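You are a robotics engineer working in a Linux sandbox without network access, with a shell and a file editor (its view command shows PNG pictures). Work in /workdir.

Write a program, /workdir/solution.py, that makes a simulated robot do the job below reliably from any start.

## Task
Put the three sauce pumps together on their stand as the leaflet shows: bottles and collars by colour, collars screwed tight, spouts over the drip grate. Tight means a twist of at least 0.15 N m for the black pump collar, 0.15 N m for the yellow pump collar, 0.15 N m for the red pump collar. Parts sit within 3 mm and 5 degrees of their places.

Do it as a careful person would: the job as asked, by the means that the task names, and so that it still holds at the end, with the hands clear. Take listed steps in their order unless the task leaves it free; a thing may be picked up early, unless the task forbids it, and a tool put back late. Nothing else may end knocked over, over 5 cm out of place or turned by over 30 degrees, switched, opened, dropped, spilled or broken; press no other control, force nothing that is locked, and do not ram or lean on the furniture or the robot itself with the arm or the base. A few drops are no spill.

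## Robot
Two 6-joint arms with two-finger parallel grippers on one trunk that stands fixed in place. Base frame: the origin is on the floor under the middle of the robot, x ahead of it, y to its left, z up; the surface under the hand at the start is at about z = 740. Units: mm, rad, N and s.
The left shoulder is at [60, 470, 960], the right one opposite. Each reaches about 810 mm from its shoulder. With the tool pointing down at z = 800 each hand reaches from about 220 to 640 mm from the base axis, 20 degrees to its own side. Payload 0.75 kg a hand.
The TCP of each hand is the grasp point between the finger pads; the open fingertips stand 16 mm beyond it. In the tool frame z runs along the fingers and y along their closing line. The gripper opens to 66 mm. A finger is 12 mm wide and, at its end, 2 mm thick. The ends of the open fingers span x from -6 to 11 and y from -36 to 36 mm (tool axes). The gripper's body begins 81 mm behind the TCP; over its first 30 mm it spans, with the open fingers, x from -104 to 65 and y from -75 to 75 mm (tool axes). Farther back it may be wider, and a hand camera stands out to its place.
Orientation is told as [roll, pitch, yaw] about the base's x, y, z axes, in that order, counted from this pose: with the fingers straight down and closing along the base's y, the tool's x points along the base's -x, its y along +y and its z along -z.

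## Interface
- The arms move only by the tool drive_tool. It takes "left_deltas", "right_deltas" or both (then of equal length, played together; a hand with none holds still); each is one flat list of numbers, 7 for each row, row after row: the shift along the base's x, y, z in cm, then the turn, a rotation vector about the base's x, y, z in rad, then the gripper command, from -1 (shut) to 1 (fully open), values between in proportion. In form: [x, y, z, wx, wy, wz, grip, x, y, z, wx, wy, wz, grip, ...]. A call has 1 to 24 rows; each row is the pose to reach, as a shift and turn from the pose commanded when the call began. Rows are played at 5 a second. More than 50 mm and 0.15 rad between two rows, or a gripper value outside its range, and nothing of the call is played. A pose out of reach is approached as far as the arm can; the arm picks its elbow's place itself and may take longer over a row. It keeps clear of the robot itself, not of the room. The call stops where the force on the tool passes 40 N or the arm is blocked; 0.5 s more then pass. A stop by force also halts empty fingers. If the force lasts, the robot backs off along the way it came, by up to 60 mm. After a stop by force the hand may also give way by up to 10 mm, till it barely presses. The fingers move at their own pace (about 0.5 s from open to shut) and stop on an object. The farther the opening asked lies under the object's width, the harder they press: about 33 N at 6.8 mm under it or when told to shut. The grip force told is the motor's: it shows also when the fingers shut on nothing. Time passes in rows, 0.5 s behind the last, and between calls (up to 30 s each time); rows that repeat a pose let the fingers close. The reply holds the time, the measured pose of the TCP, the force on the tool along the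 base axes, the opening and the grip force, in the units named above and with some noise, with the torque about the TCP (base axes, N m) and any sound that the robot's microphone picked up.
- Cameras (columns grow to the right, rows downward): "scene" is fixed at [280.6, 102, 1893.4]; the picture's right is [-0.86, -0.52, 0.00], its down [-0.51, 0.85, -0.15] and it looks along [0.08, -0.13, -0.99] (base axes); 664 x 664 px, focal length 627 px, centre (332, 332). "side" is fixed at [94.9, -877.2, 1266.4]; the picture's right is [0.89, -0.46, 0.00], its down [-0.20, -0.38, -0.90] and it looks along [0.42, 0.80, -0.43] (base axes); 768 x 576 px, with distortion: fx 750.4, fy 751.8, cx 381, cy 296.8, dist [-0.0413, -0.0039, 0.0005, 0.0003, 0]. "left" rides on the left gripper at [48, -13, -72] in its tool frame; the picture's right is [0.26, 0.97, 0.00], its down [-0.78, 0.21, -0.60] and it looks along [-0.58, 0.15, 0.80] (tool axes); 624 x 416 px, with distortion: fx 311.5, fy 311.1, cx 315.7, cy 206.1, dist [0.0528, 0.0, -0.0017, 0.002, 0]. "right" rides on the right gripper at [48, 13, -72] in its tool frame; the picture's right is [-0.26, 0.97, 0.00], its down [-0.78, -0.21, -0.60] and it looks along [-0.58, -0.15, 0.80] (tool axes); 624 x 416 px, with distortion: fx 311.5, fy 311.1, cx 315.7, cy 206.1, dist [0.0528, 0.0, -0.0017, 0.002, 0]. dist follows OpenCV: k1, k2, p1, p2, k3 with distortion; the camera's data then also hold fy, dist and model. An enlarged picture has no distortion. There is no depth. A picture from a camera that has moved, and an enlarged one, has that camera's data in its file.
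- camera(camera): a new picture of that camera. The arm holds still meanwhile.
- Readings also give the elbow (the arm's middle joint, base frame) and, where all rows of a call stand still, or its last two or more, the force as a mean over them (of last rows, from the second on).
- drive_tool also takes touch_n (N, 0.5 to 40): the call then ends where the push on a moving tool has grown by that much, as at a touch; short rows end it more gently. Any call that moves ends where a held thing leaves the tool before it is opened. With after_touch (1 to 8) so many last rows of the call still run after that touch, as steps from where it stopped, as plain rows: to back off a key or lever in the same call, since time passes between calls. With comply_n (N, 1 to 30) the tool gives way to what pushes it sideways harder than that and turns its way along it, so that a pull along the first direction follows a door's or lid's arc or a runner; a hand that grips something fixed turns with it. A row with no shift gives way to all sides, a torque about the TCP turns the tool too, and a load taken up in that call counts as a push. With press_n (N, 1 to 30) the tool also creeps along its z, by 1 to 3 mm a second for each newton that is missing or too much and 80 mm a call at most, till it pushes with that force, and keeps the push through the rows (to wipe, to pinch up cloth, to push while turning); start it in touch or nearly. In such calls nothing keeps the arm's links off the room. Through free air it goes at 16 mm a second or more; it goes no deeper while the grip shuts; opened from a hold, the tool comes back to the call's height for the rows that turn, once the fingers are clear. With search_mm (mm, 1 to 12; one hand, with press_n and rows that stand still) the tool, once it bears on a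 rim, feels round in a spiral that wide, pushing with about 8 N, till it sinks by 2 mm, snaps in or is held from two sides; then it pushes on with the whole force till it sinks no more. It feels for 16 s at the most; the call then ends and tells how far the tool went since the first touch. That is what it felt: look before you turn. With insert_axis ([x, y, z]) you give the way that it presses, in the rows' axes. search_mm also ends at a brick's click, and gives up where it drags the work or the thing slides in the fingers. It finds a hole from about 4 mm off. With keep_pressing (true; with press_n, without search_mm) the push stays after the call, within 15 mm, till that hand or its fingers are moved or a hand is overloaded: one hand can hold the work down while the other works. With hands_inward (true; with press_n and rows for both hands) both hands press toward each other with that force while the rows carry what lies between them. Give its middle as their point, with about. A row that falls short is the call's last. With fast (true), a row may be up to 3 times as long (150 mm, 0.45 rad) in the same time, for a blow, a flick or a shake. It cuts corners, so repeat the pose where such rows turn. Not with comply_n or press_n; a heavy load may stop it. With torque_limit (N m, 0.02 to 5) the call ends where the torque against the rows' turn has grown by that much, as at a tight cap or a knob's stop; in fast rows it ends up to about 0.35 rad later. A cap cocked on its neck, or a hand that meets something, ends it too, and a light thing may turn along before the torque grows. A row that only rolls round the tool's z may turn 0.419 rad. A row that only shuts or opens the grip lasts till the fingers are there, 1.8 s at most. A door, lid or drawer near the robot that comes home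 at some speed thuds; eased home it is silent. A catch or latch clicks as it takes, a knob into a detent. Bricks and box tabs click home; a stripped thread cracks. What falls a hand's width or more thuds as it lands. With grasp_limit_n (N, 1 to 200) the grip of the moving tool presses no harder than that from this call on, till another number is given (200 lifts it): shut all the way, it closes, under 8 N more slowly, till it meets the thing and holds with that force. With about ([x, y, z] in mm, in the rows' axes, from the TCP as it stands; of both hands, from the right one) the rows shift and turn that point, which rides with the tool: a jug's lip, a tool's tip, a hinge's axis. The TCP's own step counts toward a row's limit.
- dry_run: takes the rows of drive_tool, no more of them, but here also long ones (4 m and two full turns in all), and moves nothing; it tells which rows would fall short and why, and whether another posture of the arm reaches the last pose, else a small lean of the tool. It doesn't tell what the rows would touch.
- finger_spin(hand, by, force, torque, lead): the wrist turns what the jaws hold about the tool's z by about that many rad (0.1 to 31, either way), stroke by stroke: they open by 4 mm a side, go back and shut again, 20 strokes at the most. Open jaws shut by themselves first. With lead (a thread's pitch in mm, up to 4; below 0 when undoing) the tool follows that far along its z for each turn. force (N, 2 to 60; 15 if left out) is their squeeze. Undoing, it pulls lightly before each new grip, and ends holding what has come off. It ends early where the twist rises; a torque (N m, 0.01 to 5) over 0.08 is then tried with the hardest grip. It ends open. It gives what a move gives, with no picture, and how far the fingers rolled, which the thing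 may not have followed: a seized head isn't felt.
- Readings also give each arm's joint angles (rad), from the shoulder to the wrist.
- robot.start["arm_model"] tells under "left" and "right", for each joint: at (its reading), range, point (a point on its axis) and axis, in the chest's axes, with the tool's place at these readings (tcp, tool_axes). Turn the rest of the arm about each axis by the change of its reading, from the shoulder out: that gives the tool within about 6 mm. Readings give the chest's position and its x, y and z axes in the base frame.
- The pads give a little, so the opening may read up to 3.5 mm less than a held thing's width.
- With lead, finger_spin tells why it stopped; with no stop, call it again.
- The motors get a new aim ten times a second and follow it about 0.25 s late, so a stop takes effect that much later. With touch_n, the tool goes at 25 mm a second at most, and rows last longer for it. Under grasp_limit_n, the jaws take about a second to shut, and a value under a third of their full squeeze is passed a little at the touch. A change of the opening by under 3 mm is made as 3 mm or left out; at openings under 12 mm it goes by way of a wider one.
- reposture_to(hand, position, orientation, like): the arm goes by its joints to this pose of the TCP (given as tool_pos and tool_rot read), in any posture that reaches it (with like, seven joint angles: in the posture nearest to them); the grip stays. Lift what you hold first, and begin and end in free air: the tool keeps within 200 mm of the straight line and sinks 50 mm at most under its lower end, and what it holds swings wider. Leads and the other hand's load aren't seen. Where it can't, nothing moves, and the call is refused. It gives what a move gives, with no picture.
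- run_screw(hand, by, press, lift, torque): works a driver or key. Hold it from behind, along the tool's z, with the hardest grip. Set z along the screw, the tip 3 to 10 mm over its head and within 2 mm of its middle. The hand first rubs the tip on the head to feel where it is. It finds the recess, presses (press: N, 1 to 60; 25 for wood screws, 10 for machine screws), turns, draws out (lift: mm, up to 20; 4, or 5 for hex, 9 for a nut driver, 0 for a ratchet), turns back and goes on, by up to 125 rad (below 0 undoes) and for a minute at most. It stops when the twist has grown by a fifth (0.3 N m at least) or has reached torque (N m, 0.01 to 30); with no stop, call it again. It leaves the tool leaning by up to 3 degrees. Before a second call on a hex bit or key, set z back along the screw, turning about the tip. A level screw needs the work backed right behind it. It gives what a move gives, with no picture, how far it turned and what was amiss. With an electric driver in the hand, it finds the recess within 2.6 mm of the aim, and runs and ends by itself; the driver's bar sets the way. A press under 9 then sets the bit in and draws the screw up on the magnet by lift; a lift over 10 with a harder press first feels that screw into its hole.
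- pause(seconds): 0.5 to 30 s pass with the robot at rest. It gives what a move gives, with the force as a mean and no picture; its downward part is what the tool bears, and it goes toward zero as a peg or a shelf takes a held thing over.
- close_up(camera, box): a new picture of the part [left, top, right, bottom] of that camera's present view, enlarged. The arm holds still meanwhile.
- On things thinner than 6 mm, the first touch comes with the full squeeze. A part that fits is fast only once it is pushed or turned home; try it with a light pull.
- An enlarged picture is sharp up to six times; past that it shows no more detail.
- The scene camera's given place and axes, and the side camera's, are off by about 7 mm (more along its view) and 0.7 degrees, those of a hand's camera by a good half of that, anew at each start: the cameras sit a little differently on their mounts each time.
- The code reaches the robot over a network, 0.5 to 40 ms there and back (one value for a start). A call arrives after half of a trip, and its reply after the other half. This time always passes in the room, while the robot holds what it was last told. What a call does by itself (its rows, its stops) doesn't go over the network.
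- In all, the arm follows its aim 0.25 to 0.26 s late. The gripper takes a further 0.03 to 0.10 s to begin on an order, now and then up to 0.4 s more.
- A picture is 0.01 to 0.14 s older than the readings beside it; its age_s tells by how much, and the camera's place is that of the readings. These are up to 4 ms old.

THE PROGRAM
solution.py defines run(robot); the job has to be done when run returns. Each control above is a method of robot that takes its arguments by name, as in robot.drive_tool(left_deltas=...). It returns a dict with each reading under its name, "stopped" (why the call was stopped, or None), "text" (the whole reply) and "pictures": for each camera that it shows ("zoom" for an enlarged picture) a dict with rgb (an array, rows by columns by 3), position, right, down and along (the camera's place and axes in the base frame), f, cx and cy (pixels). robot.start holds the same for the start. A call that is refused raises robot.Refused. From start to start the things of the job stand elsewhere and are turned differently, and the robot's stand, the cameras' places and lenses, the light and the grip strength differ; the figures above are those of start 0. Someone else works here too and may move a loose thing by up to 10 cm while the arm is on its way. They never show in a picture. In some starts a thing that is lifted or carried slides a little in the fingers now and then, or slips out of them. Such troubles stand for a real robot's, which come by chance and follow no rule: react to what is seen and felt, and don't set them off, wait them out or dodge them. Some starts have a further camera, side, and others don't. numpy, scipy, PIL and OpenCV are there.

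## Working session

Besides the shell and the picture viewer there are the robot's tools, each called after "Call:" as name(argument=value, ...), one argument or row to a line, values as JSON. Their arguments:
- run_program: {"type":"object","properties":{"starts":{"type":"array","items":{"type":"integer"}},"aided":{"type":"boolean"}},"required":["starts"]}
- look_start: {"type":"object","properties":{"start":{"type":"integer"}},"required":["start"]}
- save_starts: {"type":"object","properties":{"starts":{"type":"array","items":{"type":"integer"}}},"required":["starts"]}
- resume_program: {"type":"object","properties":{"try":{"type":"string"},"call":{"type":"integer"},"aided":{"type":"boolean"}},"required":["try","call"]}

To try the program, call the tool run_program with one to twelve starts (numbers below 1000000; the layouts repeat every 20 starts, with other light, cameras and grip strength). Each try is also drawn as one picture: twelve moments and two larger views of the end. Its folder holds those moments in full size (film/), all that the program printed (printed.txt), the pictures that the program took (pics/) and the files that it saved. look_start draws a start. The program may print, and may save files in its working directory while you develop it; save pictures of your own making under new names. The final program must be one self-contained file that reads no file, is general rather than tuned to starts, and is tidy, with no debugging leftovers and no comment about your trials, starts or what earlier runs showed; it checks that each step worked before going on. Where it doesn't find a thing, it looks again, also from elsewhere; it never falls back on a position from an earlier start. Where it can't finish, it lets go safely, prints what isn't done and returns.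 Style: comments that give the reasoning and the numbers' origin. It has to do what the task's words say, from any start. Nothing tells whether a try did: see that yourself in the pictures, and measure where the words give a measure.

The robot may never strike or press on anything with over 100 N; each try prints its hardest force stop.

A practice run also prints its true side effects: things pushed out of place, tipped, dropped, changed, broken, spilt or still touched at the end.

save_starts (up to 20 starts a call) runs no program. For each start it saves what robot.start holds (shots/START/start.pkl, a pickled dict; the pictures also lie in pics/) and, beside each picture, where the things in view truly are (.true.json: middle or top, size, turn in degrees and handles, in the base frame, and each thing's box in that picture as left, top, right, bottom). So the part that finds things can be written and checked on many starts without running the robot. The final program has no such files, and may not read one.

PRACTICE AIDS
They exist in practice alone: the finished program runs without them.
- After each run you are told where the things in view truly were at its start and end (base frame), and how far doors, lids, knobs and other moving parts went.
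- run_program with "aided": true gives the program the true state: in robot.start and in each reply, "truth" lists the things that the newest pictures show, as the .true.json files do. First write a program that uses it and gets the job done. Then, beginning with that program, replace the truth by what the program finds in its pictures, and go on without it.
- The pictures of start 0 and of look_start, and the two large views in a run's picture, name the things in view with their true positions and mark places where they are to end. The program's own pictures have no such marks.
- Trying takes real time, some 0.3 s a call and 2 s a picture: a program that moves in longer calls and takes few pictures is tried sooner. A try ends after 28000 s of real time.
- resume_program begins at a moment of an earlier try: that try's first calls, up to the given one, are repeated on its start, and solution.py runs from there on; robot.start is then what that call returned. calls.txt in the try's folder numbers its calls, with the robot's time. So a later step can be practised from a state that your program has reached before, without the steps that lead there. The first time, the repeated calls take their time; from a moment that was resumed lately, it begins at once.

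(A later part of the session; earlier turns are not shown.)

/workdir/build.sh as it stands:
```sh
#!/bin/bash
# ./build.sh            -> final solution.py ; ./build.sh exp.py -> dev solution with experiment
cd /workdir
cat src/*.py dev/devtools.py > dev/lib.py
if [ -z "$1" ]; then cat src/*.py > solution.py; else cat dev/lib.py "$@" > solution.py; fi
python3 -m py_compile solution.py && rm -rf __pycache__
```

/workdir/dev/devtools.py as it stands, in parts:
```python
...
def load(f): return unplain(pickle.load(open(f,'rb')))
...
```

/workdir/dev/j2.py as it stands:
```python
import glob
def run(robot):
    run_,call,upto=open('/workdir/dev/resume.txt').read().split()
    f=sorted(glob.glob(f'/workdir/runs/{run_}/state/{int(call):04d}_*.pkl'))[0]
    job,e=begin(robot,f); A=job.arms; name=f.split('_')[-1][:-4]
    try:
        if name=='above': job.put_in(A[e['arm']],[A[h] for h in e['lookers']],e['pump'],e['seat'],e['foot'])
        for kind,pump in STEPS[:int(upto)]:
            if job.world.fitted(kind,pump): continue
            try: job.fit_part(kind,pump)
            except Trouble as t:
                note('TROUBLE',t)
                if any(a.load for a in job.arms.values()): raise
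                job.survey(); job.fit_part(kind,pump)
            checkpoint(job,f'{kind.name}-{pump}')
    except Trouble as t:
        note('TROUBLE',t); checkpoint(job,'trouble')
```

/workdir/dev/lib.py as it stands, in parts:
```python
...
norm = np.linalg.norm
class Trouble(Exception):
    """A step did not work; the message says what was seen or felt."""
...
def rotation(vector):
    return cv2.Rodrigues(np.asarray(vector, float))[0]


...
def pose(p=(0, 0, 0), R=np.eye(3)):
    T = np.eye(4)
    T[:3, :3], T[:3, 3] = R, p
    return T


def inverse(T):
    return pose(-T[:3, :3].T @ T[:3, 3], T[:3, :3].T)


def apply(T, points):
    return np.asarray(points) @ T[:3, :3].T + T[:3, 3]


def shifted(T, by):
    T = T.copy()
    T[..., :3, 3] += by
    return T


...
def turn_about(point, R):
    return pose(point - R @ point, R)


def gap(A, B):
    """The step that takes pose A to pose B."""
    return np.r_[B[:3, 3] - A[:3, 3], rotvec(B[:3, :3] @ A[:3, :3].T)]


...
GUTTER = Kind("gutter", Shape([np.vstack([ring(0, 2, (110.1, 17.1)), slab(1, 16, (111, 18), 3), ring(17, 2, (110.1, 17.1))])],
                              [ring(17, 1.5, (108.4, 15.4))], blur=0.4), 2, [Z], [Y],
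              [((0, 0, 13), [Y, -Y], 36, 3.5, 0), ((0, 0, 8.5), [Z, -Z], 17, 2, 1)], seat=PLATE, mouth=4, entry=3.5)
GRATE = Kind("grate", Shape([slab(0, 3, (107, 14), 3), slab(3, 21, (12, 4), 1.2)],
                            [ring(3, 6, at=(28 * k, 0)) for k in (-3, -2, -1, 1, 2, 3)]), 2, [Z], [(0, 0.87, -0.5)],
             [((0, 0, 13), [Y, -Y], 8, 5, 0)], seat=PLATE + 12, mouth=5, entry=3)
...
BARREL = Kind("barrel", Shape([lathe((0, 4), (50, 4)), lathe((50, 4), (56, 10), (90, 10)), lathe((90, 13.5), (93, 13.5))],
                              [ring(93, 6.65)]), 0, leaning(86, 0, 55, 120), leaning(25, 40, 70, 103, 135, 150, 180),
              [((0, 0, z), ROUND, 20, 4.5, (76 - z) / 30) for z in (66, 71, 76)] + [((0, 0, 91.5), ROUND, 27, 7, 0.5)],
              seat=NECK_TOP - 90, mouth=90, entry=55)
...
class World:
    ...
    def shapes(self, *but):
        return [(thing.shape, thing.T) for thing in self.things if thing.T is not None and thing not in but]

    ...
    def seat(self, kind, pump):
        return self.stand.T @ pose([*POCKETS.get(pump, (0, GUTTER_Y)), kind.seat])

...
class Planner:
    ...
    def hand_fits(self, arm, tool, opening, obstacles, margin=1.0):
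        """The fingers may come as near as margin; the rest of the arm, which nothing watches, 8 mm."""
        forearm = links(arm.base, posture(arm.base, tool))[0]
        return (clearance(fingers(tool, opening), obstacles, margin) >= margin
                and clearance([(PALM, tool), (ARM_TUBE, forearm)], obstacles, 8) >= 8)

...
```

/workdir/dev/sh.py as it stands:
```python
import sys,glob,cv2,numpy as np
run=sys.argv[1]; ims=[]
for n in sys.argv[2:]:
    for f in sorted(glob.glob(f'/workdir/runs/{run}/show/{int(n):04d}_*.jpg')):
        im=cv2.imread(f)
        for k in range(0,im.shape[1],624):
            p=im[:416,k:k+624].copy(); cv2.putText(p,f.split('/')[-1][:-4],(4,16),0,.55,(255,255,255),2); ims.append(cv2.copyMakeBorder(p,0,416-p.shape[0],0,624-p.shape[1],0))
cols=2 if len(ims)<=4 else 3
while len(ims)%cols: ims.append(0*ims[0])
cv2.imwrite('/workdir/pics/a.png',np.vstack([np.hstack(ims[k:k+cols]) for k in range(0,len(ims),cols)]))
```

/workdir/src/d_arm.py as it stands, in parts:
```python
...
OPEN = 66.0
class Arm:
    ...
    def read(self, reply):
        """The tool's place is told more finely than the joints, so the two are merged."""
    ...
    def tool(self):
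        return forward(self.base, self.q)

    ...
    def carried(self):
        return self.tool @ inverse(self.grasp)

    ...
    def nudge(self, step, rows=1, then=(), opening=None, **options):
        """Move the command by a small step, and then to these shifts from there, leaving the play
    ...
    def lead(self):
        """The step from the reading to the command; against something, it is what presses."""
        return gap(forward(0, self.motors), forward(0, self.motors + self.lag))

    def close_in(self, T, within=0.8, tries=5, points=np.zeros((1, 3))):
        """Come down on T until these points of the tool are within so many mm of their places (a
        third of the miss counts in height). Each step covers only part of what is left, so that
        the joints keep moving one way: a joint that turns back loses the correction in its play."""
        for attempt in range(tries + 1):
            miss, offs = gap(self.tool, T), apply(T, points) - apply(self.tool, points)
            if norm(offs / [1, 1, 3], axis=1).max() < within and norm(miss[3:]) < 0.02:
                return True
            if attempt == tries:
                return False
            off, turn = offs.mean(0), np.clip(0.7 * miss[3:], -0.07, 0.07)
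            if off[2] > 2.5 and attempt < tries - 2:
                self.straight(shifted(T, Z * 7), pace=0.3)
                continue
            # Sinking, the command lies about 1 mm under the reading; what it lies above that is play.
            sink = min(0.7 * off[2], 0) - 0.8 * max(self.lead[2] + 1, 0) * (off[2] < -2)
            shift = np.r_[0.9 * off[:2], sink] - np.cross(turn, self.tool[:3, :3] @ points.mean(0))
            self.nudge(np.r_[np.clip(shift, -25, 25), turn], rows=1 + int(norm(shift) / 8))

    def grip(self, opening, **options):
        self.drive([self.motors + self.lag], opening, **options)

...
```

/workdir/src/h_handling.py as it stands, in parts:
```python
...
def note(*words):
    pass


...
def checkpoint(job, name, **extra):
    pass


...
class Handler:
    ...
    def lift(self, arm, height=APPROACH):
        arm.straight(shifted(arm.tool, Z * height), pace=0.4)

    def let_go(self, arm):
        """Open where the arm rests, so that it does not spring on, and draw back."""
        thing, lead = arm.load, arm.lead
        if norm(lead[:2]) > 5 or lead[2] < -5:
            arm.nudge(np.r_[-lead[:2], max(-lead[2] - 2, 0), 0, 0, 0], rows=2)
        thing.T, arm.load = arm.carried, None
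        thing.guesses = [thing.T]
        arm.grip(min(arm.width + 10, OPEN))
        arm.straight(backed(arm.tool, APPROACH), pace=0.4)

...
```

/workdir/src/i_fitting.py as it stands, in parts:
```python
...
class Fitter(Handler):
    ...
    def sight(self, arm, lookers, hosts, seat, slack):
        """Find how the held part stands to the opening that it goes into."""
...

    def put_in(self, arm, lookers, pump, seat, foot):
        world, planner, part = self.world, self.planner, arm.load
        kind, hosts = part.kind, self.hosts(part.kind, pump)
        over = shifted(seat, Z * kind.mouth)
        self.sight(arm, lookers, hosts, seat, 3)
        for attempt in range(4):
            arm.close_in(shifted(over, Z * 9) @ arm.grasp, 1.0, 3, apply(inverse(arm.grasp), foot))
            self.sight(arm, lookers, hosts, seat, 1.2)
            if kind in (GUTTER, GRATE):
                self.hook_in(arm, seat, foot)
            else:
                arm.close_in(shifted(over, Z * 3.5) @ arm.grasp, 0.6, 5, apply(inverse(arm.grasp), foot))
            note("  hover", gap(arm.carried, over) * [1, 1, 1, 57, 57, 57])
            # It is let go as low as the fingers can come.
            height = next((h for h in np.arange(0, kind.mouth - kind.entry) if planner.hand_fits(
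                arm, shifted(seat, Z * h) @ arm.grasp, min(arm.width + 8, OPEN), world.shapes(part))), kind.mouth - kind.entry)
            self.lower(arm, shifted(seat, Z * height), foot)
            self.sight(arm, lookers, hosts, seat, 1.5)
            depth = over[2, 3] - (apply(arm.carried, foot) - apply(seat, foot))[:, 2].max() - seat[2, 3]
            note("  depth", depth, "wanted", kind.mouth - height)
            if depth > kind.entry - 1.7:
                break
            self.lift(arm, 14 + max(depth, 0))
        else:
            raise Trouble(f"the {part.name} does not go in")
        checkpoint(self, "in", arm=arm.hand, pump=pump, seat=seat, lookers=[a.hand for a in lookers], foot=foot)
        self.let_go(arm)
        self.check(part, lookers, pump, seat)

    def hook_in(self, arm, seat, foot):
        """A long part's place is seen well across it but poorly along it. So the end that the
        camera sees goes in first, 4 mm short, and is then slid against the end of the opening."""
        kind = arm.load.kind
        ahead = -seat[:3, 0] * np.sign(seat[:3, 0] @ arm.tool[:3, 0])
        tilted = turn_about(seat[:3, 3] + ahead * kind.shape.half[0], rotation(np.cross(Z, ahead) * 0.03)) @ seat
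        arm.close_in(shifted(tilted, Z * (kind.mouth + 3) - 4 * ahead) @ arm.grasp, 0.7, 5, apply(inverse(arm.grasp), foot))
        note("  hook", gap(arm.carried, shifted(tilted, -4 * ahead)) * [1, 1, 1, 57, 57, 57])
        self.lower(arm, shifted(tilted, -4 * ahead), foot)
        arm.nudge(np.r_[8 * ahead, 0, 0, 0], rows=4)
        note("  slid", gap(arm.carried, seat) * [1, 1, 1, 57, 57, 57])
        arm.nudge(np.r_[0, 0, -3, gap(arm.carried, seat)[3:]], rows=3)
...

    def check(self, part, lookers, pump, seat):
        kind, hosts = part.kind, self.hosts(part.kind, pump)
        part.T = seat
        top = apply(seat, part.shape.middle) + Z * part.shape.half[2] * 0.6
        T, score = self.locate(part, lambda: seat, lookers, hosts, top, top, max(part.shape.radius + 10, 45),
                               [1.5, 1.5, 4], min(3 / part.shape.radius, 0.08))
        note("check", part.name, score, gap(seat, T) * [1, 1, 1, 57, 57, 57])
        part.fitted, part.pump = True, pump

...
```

```bash
cd /workdir; cut -c1-220 runs/022_start5/log.txt | grep -v "base\|both"; tail -22 runs/022_start5/trace.txt | cut -c1-250
```

```text
[73 t107 c1] plans [('left', 0.06)]
[75 t112 c1] examine gutter 1 [0.54 0.46 0.46 0.28] [-2.38 -1.52 -0.89  0.32 -0.14  0.2 ]
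[75 t112 c1] take gutter left cost 0.05 tool [414.22 306.67 773.39] [ 0. -0. -1.] grasp [ 2.   0.  25.5] 56
[78 t118 c2] examine gutter 1 [0.4  0.35] [-1.03  0.22  0.15  0.01  0.    0.04]
[84 t124 c2]   miss [ 0.44 -0.02  2.54 -0.   -0.   -0.  ]
[85 t125 c2]   width 35.2 of 36
[87 t130 c2] observer 3.3409919169065563
[90 t144 c4] CHECKPOINT above 90
[91 t144 c4]   register left stand 0.83 [1.69 0.62 0.56] [-0.25  0.62 -0.11]
[92 t144 c4]   register right stand 0.82 [ 0.38 -1.4   0.91] [-0.02  0.08  0.25]
[92 t144 c4]   locate gutter [0.51 0.62] [-1.    0.2   0.59 -0.01  0.17 -0.82]
[92 t144 c4] sight gutter to seat [ -5.47   2.51 -21.24  -0.13  -0.11   0.6 ] TRUE [([0.6, -37.0, 37.0], 0.0, 0)]
[96 t146 c4]   register left stand 0.77 [-0.12  0.01  0.32] [0.02 0.05 0.  ]
[97 t146 c4]   register right stand 0.89 [ 0.34 -0.39  0.22] [-0.02  0.04  0.05]
[97 t146 c4]   locate gutter [0.56 0.61] [-0.57 -0.16  0.28 -0.13  0.02  0.25]
[97 t146 c4] sight gutter to seat [ 1.17 -1.42 -7.55 -0.2  -0.23 -0.46] TRUE [([-1.9, -44.2, 23.0], 1.0, 0)]
[100 t149 c4]   hook [-0.01  0.48 -6.68  0.13 -0.03 -0.12]
[101 t150 c4]     lower [-0.62  1.24 -1.08  0.26  0.13 -0.01] lead [-2.98 -3.94  0.62] 0
[102 t150 c4]     lower [-1.18  2.21 -1.09  0.46  0.28 -0.  ] lead [-3.95 -2.11 -4.97] 1
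[103 t153 c4]     lower [-2.52  4.99 -0.81  0.68  0.34  0.06] lead [-6.12  1.98 -4.65] 2
[104 t155 c4]     lower [-1.98  3.21 -0.69  0.14  0.29  0.07] lead [-6.7   1.12 -4.28] 3
[105 t157 c4]   slid [-2.76  1.11 -3.83 -1.95  0.11 -0.04]
[106 t158 c4]   hover [-2.73  1.37  0.95 -0.96  0.37 -0.05]
[107 t158 c4]     lower [-2.75  1.56 -2.27 -0.24  0.48  0.04] lead [-10.72  -0.73  -4.83] 1
[108 t161 c4]     lower [-2.65  1.67 -2.21  0.3   0.06  0.03] lead [-11.31  -0.88  -3.78] 2
[109 t164 c4]     lower [-1.46  1.56 -1.82  0.53  0.1  -0.27] lead [-11.6    0.18  -4.57] 3
[110 t166 c4]     lower [ 2.4   0.03  0.31  0.16 -0.31  0.23] lead [-9.06 -0.1  -2.83] 0
[111 t166 c5]   register left stand 0.8 [-0.33  0.02 -0.11] [-0.04 -0.02 -0.02]
[112 t166 c5]   register right stand 0.89 [-0.35  0.29 -0.04] [-0.02  0.01 -0.01]
[112 t166 c5]   locate gutter [0.5  0.53] [ 0.09  0.89  1.05  0.62 -0.41 -0.02]
[112 t166 c5] sight gutter to seat [ 1.15  0.   -1.51 -0.35  0.19  0.18] TRUE [([0.1, -44.1, 17.0], 0.0, 2)]
[112 t166 c5]   depth 1.7498364315396202 wanted 3.5
[117 t171 c5]   register left stand 0.7 [0.41 0.34 0.19] [0.02 0.02 0.01]
[118 t171 c5]   register right stand 0.9 [ 0.07 -0.06 -0.01] [0.02 0.02 0.  ]
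[118 t171 c5]   locate gutter [0.47 0.63] [-0.03 -0.07  0.05  0.04 -0.18  0.13]
[118 t171 c5] sight gutter to seat [-3.17  1.82 -9.61  0.87  0.67 -0.23] TRUE [([0.7, -39.0, 25.0], 1.0, 2)]
[121 t174 c5]   hook [ 0.32  0.21 -7.11 -0.08 -0.14  0.16]
[122 t174 c5]     lower [-1.35  0.98 -1.21  0.07  0.25  0.06] lead [-3.7  -2.21  0.89] 0
[123 t175 c5]     lower [-3.14  3.68 -0.63  0.69  0.72 -0.11] lead [-6.32  1.04 -4.4 ] 1
[124 t176 c5]   slid [-4.11  0.85 -3.66 -1.84  0.5   0.07]
[125 t178 c5]   hover [-4.77  1.33  0.8  -0.77  0.32  0.27]
[126 t178 c5]     lower [-4.64  1.62 -2.61  0.04  0.38  0.15] lead [-10.5   -2.64  -5.  ] 1
[127 t181 c5]     lower [-4.51  1.63 -2.53  0.31  0.22 -0.14] lead [-11.84  -1.45  -4.9 ] 2
[128 t183 c5]     lower [-4.36  1.77 -2.24  0.71  0.31 -0.27] lead [-13.08  -0.22  -4.67] 3
[129 t186 c5]     lower [-2.53  1.47 -1.96  0.65 -0.32 -0.55] lead [-12.87   0.73  -4.62] 4
[130 t188 c5]     lower [ 0.07  1.54 -1.81  0.01  0.12  0.02] lead [-11.67   2.06  -4.81] 5
[131 t188 c5]   register left stand 0.83 [-0.59  0.08 -0.14] [-0.02 -0.   -0.05]
[132 t188 c6]   register right stand 0.91 [-0.1   0.36 -0.04] [ 0.01  0.01 -0.01]
[132 t188 c6]   locate gutter [0.45 0.57] [-0.11  0.76  1.77 -0.01 -0.21  0.04]
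[132 t188 c6] sight gutter to seat [-0.82  1.86 -4.05  0.17  0.46 -0.05] TRUE [([0.2, -42.0, 19.0], 0.0, 2)]
[132 t188 c6]   depth -0.4587021240776039 wanted 3.5
[137 t193 c6]   register left stand 0.77 [ 0.51 -0.01  0.21] [0.02 0.01 0.01]
[138 t193 c6]   register right stand 0.88 [ 0.01 -0.12  0.05] [ 0.01  0.01 -0.  ]
[138 t193 c6]   locate gutter [0.45 0.63] [ 0.18 -0.03 -0.52  0.05 -0.16  0.01]
[138 t193 c6] sight gutter to seat [-2.61  2.26 -8.8   0.98  0.68 -0.09] TRUE [([0.1, -41.0, 24.0], 0.0, 2)]
[143 t197 c6]   hook [-0.72  0.06 -6.57 -0.05  0.07 -0.2 ]
[144 t197 c6]     lower [-0.93  1.16 -0.97  0.18  0.23 -0.1 ] lead [-5.9  -1.66  0.59] 0
[145 t198 c6]     lower [-2.21  4.06 -0.48  0.81  0.69 -0.09] lead [-7.7   1.93 -4.48] 1
[146 t199 c6]   slid [-3.44  0.99 -3.32 -1.63  0.56  0.09]
[147 t201 c6]   hover [-3.84  1.39  0.96 -1.04  0.3   0.29]
[148 t201 c6]     lower [-3.81  1.64 -2.45 -0.28  0.36  0.17] lead [-11.38  -2.87  -5.02] 1
[149 t204 c6]     lower [-3.46  1.82 -2.38  0.54  0.02 -0.02] lead [-12.53  -1.6   -4.94] 2
[150 t206 c6]     lower [-3.4   1.84 -2.07  0.92  0.37 -0.14] lead [-13.83  -0.36  -4.64] 3
[151 t209 c6]     lower [-3.13  1.9  -1.66  0.46  0.29 -0.13] lead [-15.04   1.12  -4.5 ] 4
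[152 t211 c6]     lower [-3.21  1.92 -1.36  0.24  0.32 -0.19] lead [-15.51   0.86  -3.16] 5
[153 t211 c6]   register left stand 0.81 [-0.39  0.23 -0.21] [-0.04 -0.01 -0.05]
[154 t211 c6]   register right stand 0.88 [-0.16  0.07  0.14] [ 0.    0.01 -0.02]
[154 t211 c7]   locate gutter [0.52 0.52] [ 0.04  0.02  1.6   0.28 -0.38 -0.28]
[154 t211 c7] sight gutter to seat [-4.13  2.71 -3.33  0.07  0.83  0.08] TRUE [([1.0, -39.0, 19.0], 0.0, 3)]
[154 t211 c7]   depth 0.3733207657703588 wanted 3.5
[159 t216 c7]   register left stand 0.72 [0.41 0.43 0.25] [-0.02  0.01 -0.  ]
[160 t216 c7]   register right stand 0.88 [ 0.01  0.01 -0.06] [ 0.01  0.01 -0.  ]
[160 t216 c7]   locate gutter [0.48 0.65] [-0.09  0.31  0.54  0.02 -0.17  0.16]
[160 t216 c7] sight gutter to seat [ -1.28   0.15 -13.94   0.2    0.47  -0.01] TRUE [([-0.9, -41.1, 29.0], 0.0, 2)]
[165 t222 c7]   hook [-0.25  1.94 -5.09  0.81  0.42 -0.04]
[166 t222 c7]     lower [-1.12  2.21 -2.79  1.04  0.58 -0.16] lead [-3.94  0.91 -2.62] 0
[167 t223 c7]     lower [-1.22  2.41 -2.79  1.05  0.59 -0.16] lead [-4.84  2.41 -4.89] 1
[168 t226 c7]     lower [-1.36  2.47 -2.8   0.22  0.17 -0.03] lead [-6.03  4.02 -4.9 ] 2
[169 t228 c7]     lower [-1.23  2.47 -2.69  0.23  0.36  0.25] lead [-6.89  5.48 -4.88] 3
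[170 t231 c7]     lower [-0.24  1.29 -2.79  0.21  0.16 -0.26] lead [-6.89  5.75 -5.08] 4
[171 t233 c7]     lower [-0.18  0.74 -2.78  0.12  0.3  -0.08] lead [-6.97  6.22 -4.98] 5
[172 t234 c7]   slid [-0.66 -2.46 -6.33 -2.19  0.03 -0.25]
[173 t236 c7]   hover [-1.52 -0.38 -2.14 -0.51  0.21 -0.45]
[174 t236 c7]     lower [-1.41 -0.35 -5.76 -0.13  0.11 -0.68] lead [-9.68  0.43 -5.17] 1
[175 t239 c7]     lower [-1.35 -0.15 -5.66  0.26  0.05 -0.47] lead [-10.75   0.26  -4.92] 2
[176 t241 c7]     lower [-1.36 -0.2  -5.77  0.06 -0.23 -0.4 ] lead [-11.97   0.09  -5.07] 3
[177 t244 c7]     lower [-0.47 -0.45 -5.65 -0.03 -0.02  0.45] lead [-12.14  -0.29  -4.89] 4
[178 t246 c7]     lower [-0.72  2.34 -5.57  0.53  0.14 -0.01] lead [-12.68   1.98  -4.9 ] 5
[179 t246 c7]   register left stand 0.78 [-0.44 -0.25 -0.43] [ 0.03 -0.01 -0.02]
[180 t246 c7]   register right stand 0.87 [-0.09  0.45  0.44] [-0.04  0.02 -0.02]
[180 t246 c7]   locate gutter [0.49 0.55] [-0.09 -0.06 -0.12 -1.55 -0.14  1.39]
[180 t246 c7] sight gutter to seat [-1.49  3.99 -5.82  2.23  0.41 -1.39] TRUE [([2.2, -41.9, 20.0], 1.0, 3)]
[180 t246 c7]   depth -6.247640391768414 wanted 3.5
[181 t248 c7] TROUBLE the gutter does not go in
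[181 t248 c7] TROUBLE the gutter does not go in
[181 t248 c7] CHECKPOINT trouble 181
#160 t215.9 close_up {'camera': 'right'}   
#161 t217.6 drive_tool {'left_deltas': 4} l:[339.4, 17.6, 771.5] F[1.7, -1.5, 3.9] w35.5  []
#162 t218.5 drive_tool {'left_deltas': 2} l:[337.2, 21.2, 764.6] F[-8.7, 14.5, 5.9] w35.5  []
#163 t219.6 drive_tool {'left_deltas': 3} l:[339.4, 17.7, 771.3] F[3.2, -5.2, -8.5] w35.5  []
#164 t221.0 drive_tool {'left_deltas': 4} l:[341.9, 15.7, 770.2] F[3.6, -6.6, 1.7] w35.5  []
#165 t221.7 drive_tool {'left_deltas': 1} l:[337.5, 20.8, 766.8] F[3.5, -5.6, -0.8] w35.5  []
#166 t222.4 drive_tool {'left_deltas': 1} l:[338.3, 20.6, 764.5] F[-0.7, -0.4, 16.3] w35.5  []
#167 t223.1 drive_tool {'left_deltas': 1} l:[338.4, 20.4, 764.5] F[-9.9, 14.7, 15.5] w35.5  []
#168 t225.6 drive_tool {'left_deltas': 10} l:[338.7, 20.1, 764.5] F[4.7, -8.5, 18.4] w35.5  []
#169 t228.2 drive_tool {'left_deltas': 10} l:[338.5, 20.1, 764.4] F[7.5, -11.8, 16.0] w35.5  []
#170 t230.7 drive_tool {'left_deltas': 10} l:[337.6, 21.3, 764.5] F[6.3, -11.6, 17.1] w35.5  []
#171 t233.2 drive_tool {'left_deltas': 10} l:[337.5, 21.8, 764.5] F[7.4, -12.6, 15.1] w35.5  []
#172 t234.5 drive_tool {'left_deltas': 4} l:[337.9, 20.9, 764.7] F[-10.1, 20.2, 17.4] w35.5  []
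#173 t235.6 drive_tool {'left_deltas': 3} l:[338.6, 19.3, 764.5] F[1.6, -0.6, 24.0] w35.5  []
#174 t236.3 drive_tool {'left_deltas': 1} l:[338.5, 19.4, 764.6] F[5.6, -5.4, 18.6] w35.5  []
#175 t238.9 drive_tool {'left_deltas': 10} l:[338.4, 19.3, 764.5] F[3.9, -4.6, 19.4] w35.5  []
#176 t241.4 drive_tool {'left_deltas': 10} l:[338.5, 19.3, 764.6] F[5.2, -4.7, 19.5] w35.5  []
#177 t243.9 drive_tool {'left_deltas': 10} l:[337.5, 19.5, 764.5] F[5.9, -4.5, 17.5] w35.5  []
#178 t246.4 drive_tool {'left_deltas': 10} l:[337.7, 16.9, 764.4] F[8.3, -9.0, 17.0] w35.5  []
#179 t246.4 close_up {'camera': 'left'}   
#180 t246.4 close_up {'camera': 'right'}   
#181 t248.0 drive_tool {'left_deltas': 3} l:[334.7, 13.0, 769.9] F[-0.3, 2.2, -7.9] w35.5  []
```

```bash
cd /workdir; python3 - <<'E'
s=open('src/d_arm.py').read()
s=s.replace('''            sink = min(0.7 * off[2], 0) - 0.8 * max(self.lead[2] + 1, 0) * (off[2] < -2)
''','''            # Once down, it is put 2 mm above, or the noise of each call would work the arm lower.
            sink = 0.7 * off[2] - 0.8 * max(self.lead[2] + 1, 0) if off[2] < -1.5 else max(2 - self.lead[2], 0)
''')
s=s.replace("norm(offs / [1, 1, 3], axis=1)","norm(offs / [1, 1, 2.5], axis=1)").replace("""(a
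        third of the miss counts in height)""","""(in
        height, 2.5 times that)""")
open('src/d_arm.py','w').write(s)

s=open('src/i_fitting.py').read()
a=s.index('    def put_in('); b=s.index('    def check(')
s=s[:a]+'''    def put_in(self, arm, lookers, pump, seat, foot):
        world, planner, part = self.world, self.planner, arm.load
        kind, hosts = part.kind, self.hosts(part.kind, pump)
        over = shifted(seat, Z * kind.mouth)
        self.sight(arm, lookers, hosts, seat, 3)
        for attempt in range(5):
            arm.close_in(shifted(over, Z * 10) @ arm.grasp, 1.0, 3, apply(inverse(arm.grasp), foot))
            self.sight(arm, lookers, hosts, seat, 1.2)
            if kind in (GUTTER, GRATE):
                self.hook_in(arm, seat, foot)
                break
            # It is let go as low as the fingers can come.
            height = next((h for h in np.arange(0, kind.mouth - kind.entry) if planner.hand_fits(
                arm, shifted(seat, Z * h) @ arm.grasp, min(arm.width + 8, OPEN), world.shapes(part))), kind.mouth - kind.entry)
            arm.close_in(shifted(over, Z * 3) @ arm.grasp, 0.6, 5, apply(inverse(arm.grasp), foot))
            note("  hover", gap(arm.carried, over) * [1, 1, 1, 57, 57, 57])
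            self.lower(arm, shifted(seat, Z * height), foot)
            self.sight(arm, lookers, hosts, seat, 1.5)
            depth = over[2, 3] - (apply(arm.carried, foot) - apply(seat, foot))[:, 2].mean() - seat[2, 3]
            note("  depth", depth, "wanted", kind.mouth - height)
            if depth > kind.entry - 1.7:
                break
            self.lift(arm, 15 + max(depth, 0))
        else:
            raise Trouble(f"the {part.name} does not go in")
        checkpoint(self, "in", arm=arm.hand, pump=pump, seat=seat, lookers=[a.hand for a in lookers], foot=foot)
        self.let_go(arm)
        self.check(part, lookers, pump, seat)

    def hook_in(self, arm, seat, foot):
        """A long part's place is seen well across it but poorly along it. So the end that the
        camera sees goes in first, 4 mm short, and is slid against the end of the opening. A light
        grip lets the part swivel when that end lands, so that it does not bend the wrist aside."""
        kind, points = arm.load.kind, apply(inverse(arm.grasp), foot)
        ahead = -seat[:3, 0] * np.sign(seat[:3, 0] @ arm.tool[:3, 0])
        across = np.cross(Z, ahead)
        tilted = shifted(turn_about(seat[:3, 3], rotation(across * (kind.mouth + 1.5) / kind.shape.half[0])) @ seat, -4 * ahead)
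        arm.close_in(shifted(tilted, Z * (2 * kind.mouth + 4)) @ arm.grasp, 0.7, 5, points)
        note("  hook", gap(arm.carried, tilted) * [1, 1, 1, 57, 57, 57])
        arm.grip(0, grasp_limit_n=5)
        self.lower(arm, shifted(tilted, Z * kind.mouth), foot)
        arm.nudge(np.r_[9 * ahead + across * (gap(arm.carried, seat)[:3] @ across), 0, 0, 0], rows=4)
        note("  slid", gap(arm.carried, seat) * [1, 1, 1, 57, 57, 57], arm.width)
        # Loose between the fingers, it is swept to both sides, and drops off a rim that it rests on.
        arm.grip(arm.width + 6, grasp_limit_n=200)
        arm.nudge(np.zeros(6), then=[across * s for s in (3, 6, 6, 0, -3, -6, -6, 0)])
        note("  swept", gap(arm.carried, seat) * [1, 1, 1, 57, 57, 57], arm.width)

    def lower(self, arm, target, foot):
        """Feel the held part down to a pose. The command stays at most 4 mm under the reading,
        which presses with about 10 N. Pressed on a rim a part sticks, so there it ends."""
        stalls, points = 0, apply(inverse(arm.grasp), foot)
        for _ in range(30):
            miss, before = gap(arm.carried, target), arm.carried[2, 3]
            if miss[2] > -0.8 or stalls > 1:
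                return
            off, turn = (apply(target, foot) - apply(arm.carried, foot)).mean(0), 0.6 * miss[3:]
            stride = min(-miss[2] + 0.3, 3 if before - target[2, 3] < 12 or arm.load.kind is not BARREL else 8)
            shift = np.r_[np.clip(0.8 * off[:2], -1.5, 1.5), -stride - 0.7 - arm.lead[2]] - np.cross(turn, arm.tool[:3, :3] @ points.mean(0))
            arm.nudge(np.r_[shift, turn])
            stalls = stalls + 1 if before - arm.carried[2, 3] < 0.5 else 0
            note("    lower", gap(arm.carried, target) * [1, 1, 1, 57, 57, 57], "lead", arm.lead[:3], stalls)

'''+s[b:]
open('src/i_fitting.py','w').write(s)
s=open('src/h_handling.py').read()
s=s.replace('''        arm.grip(min(arm.width + 10, OPEN))
''','''        arm.grip(min(arm.width + 10, OPEN) if arm.opening == 0 else arm.opening)
''')
open('src/h_handling.py','w').write(s)
E
echo "022_start5 90 11" > dev/resume.txt; ./build.sh dev/j2.py
```

```text
(no output)
```

Call:
resume_program(
  try="runs/022_start5",
  call=90,
  aided=true,
)

```text
start 5: the program ran to its end; ended at 223 s after 66 calls; force stops 0; side effects: pumps bottle0 is still touched; picture: runs/023_start5/film.png
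truly, at the start (base frame, mm): sauce stand middle [497.0, -22.0, 757.0], turned -91.0 degrees; black sauce bottle middle [651.0, 333.0, 795.0], turned -136.0 degrees; pump barrel middle [605.0, -419.0, 758.0], turned 22.0 degrees; pump spring middle [336.0, -131.0, 751.0], turned 105.0 degrees; pump head middle [494.0, -397.0, 775.0], turned -168.0 degrees; yellow sauce bottle middle [609.0, 223.0, 799.0], turned 4.0 degrees; pump barrel middle [644.0, -335.0, 749.0], turned -2.0 degrees; pump spring middle [502.0, -185.0, 759.0], turned 91.0 degrees; pump head middle [397.0, -405.0, 757.0], turned -82.0 degrees; red sauce bottle middle [558.0, 398.0, 799.0], turned -89.0 degrees; pump barrel middle [641.0, -255.0, 753.0], turned 103.0 degrees; pump spring middle [444.0, -262.0, 759.0], turned -35.0 degrees; pump head middle [362.0, -183.0, 753.0], turned -116.0 degrees; drip gutter middle [404.0, 311.0, 756.0], turned -89.0 degrees; drip grate middle [337.0, 311.0, 758.0], turned -89.0 degrees; black pump collar middle [478.0, 248.0, 760.0], turned -176.0 degrees
truly, at the end (base frame, mm): sauce stand middle [375.0, 20.0, 757.0], turned -94.0 degrees; black sauce bottle middle [407.0, 101.0, 837.0], turned -93.0 degrees; pump barrel middle [605.0, -419.0, 758.0], turned 22.0 degrees; pump spring middle [336.0, -131.0, 751.0], turned 105.0 degrees; pump head middle [494.0, -397.0, 775.0], turned -168.0 degrees; yellow sauce bottle middle [609.0, 223.0, 799.0], turned 4.0 degrees; pump barrel middle [644.0, -335.0, 749.0], turned -2.0 degrees; pump spring middle [502.0, -185.0, 759.0], turned 91.0 degrees; pump head middle [397.0, -405.0, 757.0], turned -82.0 degrees; red sauce bottle middle [558.0, 398.0, 799.0], turned -89.0 degrees; pump barrel middle [641.0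, -255.0, 753.0], turned 103.0 degrees; pump spring middle [444.0, -262.0, 759.0], turned -35.0 degrees; pump head middle [362.0, -183.0, 753.0], turned -116.0 degrees; drip gutter middle [333.0, 22.0, 754.0], turned -94.0 degrees; drip grate middle [334.0, 21.0, 767.0], turned -94.0 degrees; black pump collar middle [478.0, 248.0, 760.0], turned -176.0 degrees
```

```bash
cd /workdir; cut -c1-220 runs/023_start5/log.txt | grep -v "base\|both"; python3 dev/sh.py 023_start5 $(ls runs/023_start5/show | tail -8 | cut -c1-4 | uniq)
```

```text
[91 t144 c1]   register left stand 0.83 [1.78 0.69 0.8 ] [-0.25  0.62 -0.1 ]
[92 t144 c1]   register right stand 0.8 [ 0.36 -1.53  1.16] [-0.03  0.06  0.25]
[92 t144 c1]   locate gutter [0.52 0.58] [-1.3   0.36  1.34  0.43 -0.46 -0.6 ]
[92 t144 c1] sight gutter to seat [ -5.16   2.34 -22.01  -0.58   0.52   0.37] TRUE [([0.6, -37.0, 37.0], 0.0, 0)]
[96 t146 c1]   register left stand 0.76 [-0.17 -0.21  0.21] [-0.05  0.02 -0.02]
[97 t146 c1]   register right stand 0.88 [ 0.08 -0.04 -0.18] [-0.03  0.03  0.05]
[97 t146 c1]   locate gutter [0.53 0.58] [-0.27 -0.29 -0.16 -0.41  0.04  0.12]
[97 t146 c1] sight gutter to seat [  0.1   -0.02 -10.22   0.3   -0.09  -0.18] TRUE [([-1.1, -42.2, 25.0], 1.0, 1)]
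[102 t150 c1]   hook [  0.4    0.63 -11.44  -0.01   0.03  -0.13]
[104 t152 c1]     lower [ 0.49  0.55  0.56 -0.05 -0.17  0.35] lead [-2.26 -2.36  4.21] 0
[105 t153 c1]   slid [ 0.32  0.99 -1.96 -3.39 -0.05  0.26] 35.8
[107 t157 c1]   swept [ 0.56  6.06 -0.99 -2.74  0.37 -0.01] 41.9
[107 t157 c1] CHECKPOINT in 107
[110 t159 c1]   register left stand 0.84 [ 0.07  0.54 -0.4 ] [ 0.02  0.04 -0.01]
[111 t159 c1]   register right stand 0.81 [-0.08  0.07  0.07] [-0.02  0.   -0.01]
[111 t159 c1]   locate gutter [0.52 0.54] [ 1.13  0.65  0.57 -0.5  -0.91 -0.04]
[111 t159 c1] check gutter 0.5428333592334152 [ 1.13  0.65  0.57 -0.5  -0.91 -0.04] TRUE [([0.9, -42.0, 14.0], 1.0, 0)]
[111 t159 c2] plans [('left', 0.08)]
[113 t162 c2] examine grate 1 [0.81 0.7  0.69] [ 1.53  2.57  1.05 -0.1  -0.21 -0.02]
[113 t162 c2] take grate left cost 0.08 tool [344.89 305.58 772.81] [ 0.  0. -1.] grasp [ 2.  0. 24.] 28
[115 t165 c2] examine grate 1 [0.54 0.47] [-0.44 -2.36 -0.21 -0.02  0.02  0.18]
[118 t168 c2]   miss [-0.25 -0.33 -1.88 -0.    0.   -0.  ]
[119 t169 c2]   width 9.0 of 8
[121 t174 c3] observer 2.617156803799309
[122 t177 c3] CHECKPOINT above 122
[123 t177 c3]   register left stand 0.79 [ 0.08 -0.35  0.43] [-0.04  0.03  0.01]
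[123 t177 c3]   register left gutter 0.33 [-0.19  0.01  0.  ] [-0. -0. -0.]
[124 t177 c3]   register right stand 0.87 [-0.   -0.22 -0.14] [-0.08  0.03  0.22]
[124 t177 c3]   register right gutter 0.45 [-0.14  0.12 -0.03] [-0.  0.  0.]
[124 t177 c3]   locate grate [0.56 0.63] [-1.49  0.49 -0.78 -0.26 -1.07  0.23]
[124 t177 c3] sight grate to seat [ -4.96   2.13 -23.16   0.29   1.06  -0.68] TRUE [([1.6, -37.0, 52.0], 1.0, 0)]
[128 t180 c3]   register left stand 0.8 [-0.01  0.14 -0.11] [-0.03 -0.   -0.  ]
[128 t180 c3]   register left gutter 0.54 [-0.19  0.01 -0.03] [ 0.  0. -0.]
[129 t180 c4]   register right stand 0.85 [0.11 0.04 0.14] [-0.01  0.04 -0.  ]
[129 t180 c4]   register right gutter 0.41 [-0.06  0.06 -0.01] [-0.  0.  0.]
[129 t180 c4]   locate grate [0.68 0.6 ] [ 0.01 -0.02  0.17  0.06 -0.29  0.12]
[129 t180 c4] sight grate to seat [  0.7    0.12 -12.03  -0.07   0.3   -0.06] TRUE [([0.0, -43.1, 40.0], 0.0, 1)]
[133 t184 c4]   hook [  0.2    0.02 -12.95   0.08   0.01   0.15]
[135 t185 c4]     lower [ 1.17 -1.89  1.07 -0.74 -0.15  0.13] lead [-3.53 -5.39  5.26] 0
[136 t186 c4]   slid [ 0.08  0.55 -1.88 -4.62 -0.21  0.03] 9.6
[138 t191 c4]   swept [ 3.55  3.55  4.12 -4.47 -0.07 -0.19] 15.7
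[138 t191 c4] CHECKPOINT in 138
[141 t193 c4]   register left stand 0.82 [ 0.46  0.01 -0.  ] [-0.04 -0.07  0.01]
[141 t193 c4]   register left gutter 0.47 [ 0.26  0.03 -0.  ] [0. 0. 0.]
[142 t193 c4]   register right stand 0.82 [0.21 0.06 0.14] [-0.    0.01  0.01]
[142 t193 c4]   register right gutter 0.54 [-0.29  0.01 -0.04] [ 0. -0. -0.]
[142 t193 c4]   locate grate [0.54 0.64] [ 0.99 -1.69 -0.83  0.19  1.26  0.19]
[142 t193 c4] check grate 0.6418770057800528 [ 0.99 -1.69 -0.83  0.19  1.26  0.19] TRUE [([1.9, -41.0, 27.0], 0.0, 0)]
[142 t193 c4] CHECKPOINT grate-None 142
[142 t193 c6] plans [('left', 1.25)]
[145 t203 c6] examine black bottle 1 [0.16 0.1  0.47 0.48 0.49 0.12 0.12] [-26.75 -29.93  -4.02  -1.49 -29.9  175.19]
[145 t203 c7] take black bottle left cost 0.68 tool [663.43 331.81 823.79] [ 0.21 -0.35 -0.91] grasp [ 0.   -3.27 77.66] 66.0
[147 t208 c7] examine black bottle 1 [0.15 0.48] [-0.61 -1.34  0.57  0.13  0.54  0.84]
[153 t215 c7]   miss [-3.23  0.36  5.9   0.    0.03  0.  ]
[154 t216 c7]   width 54.1 of 55.0
[156 t223 c8] observer 3.207717702044332
[156 t223 c9] TROUBLE no way for the right arm past the other
[156 t223 c9] TROUBLE no way for the right arm past the other
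[156 t223 c9] CHECKPOINT trouble 156
```

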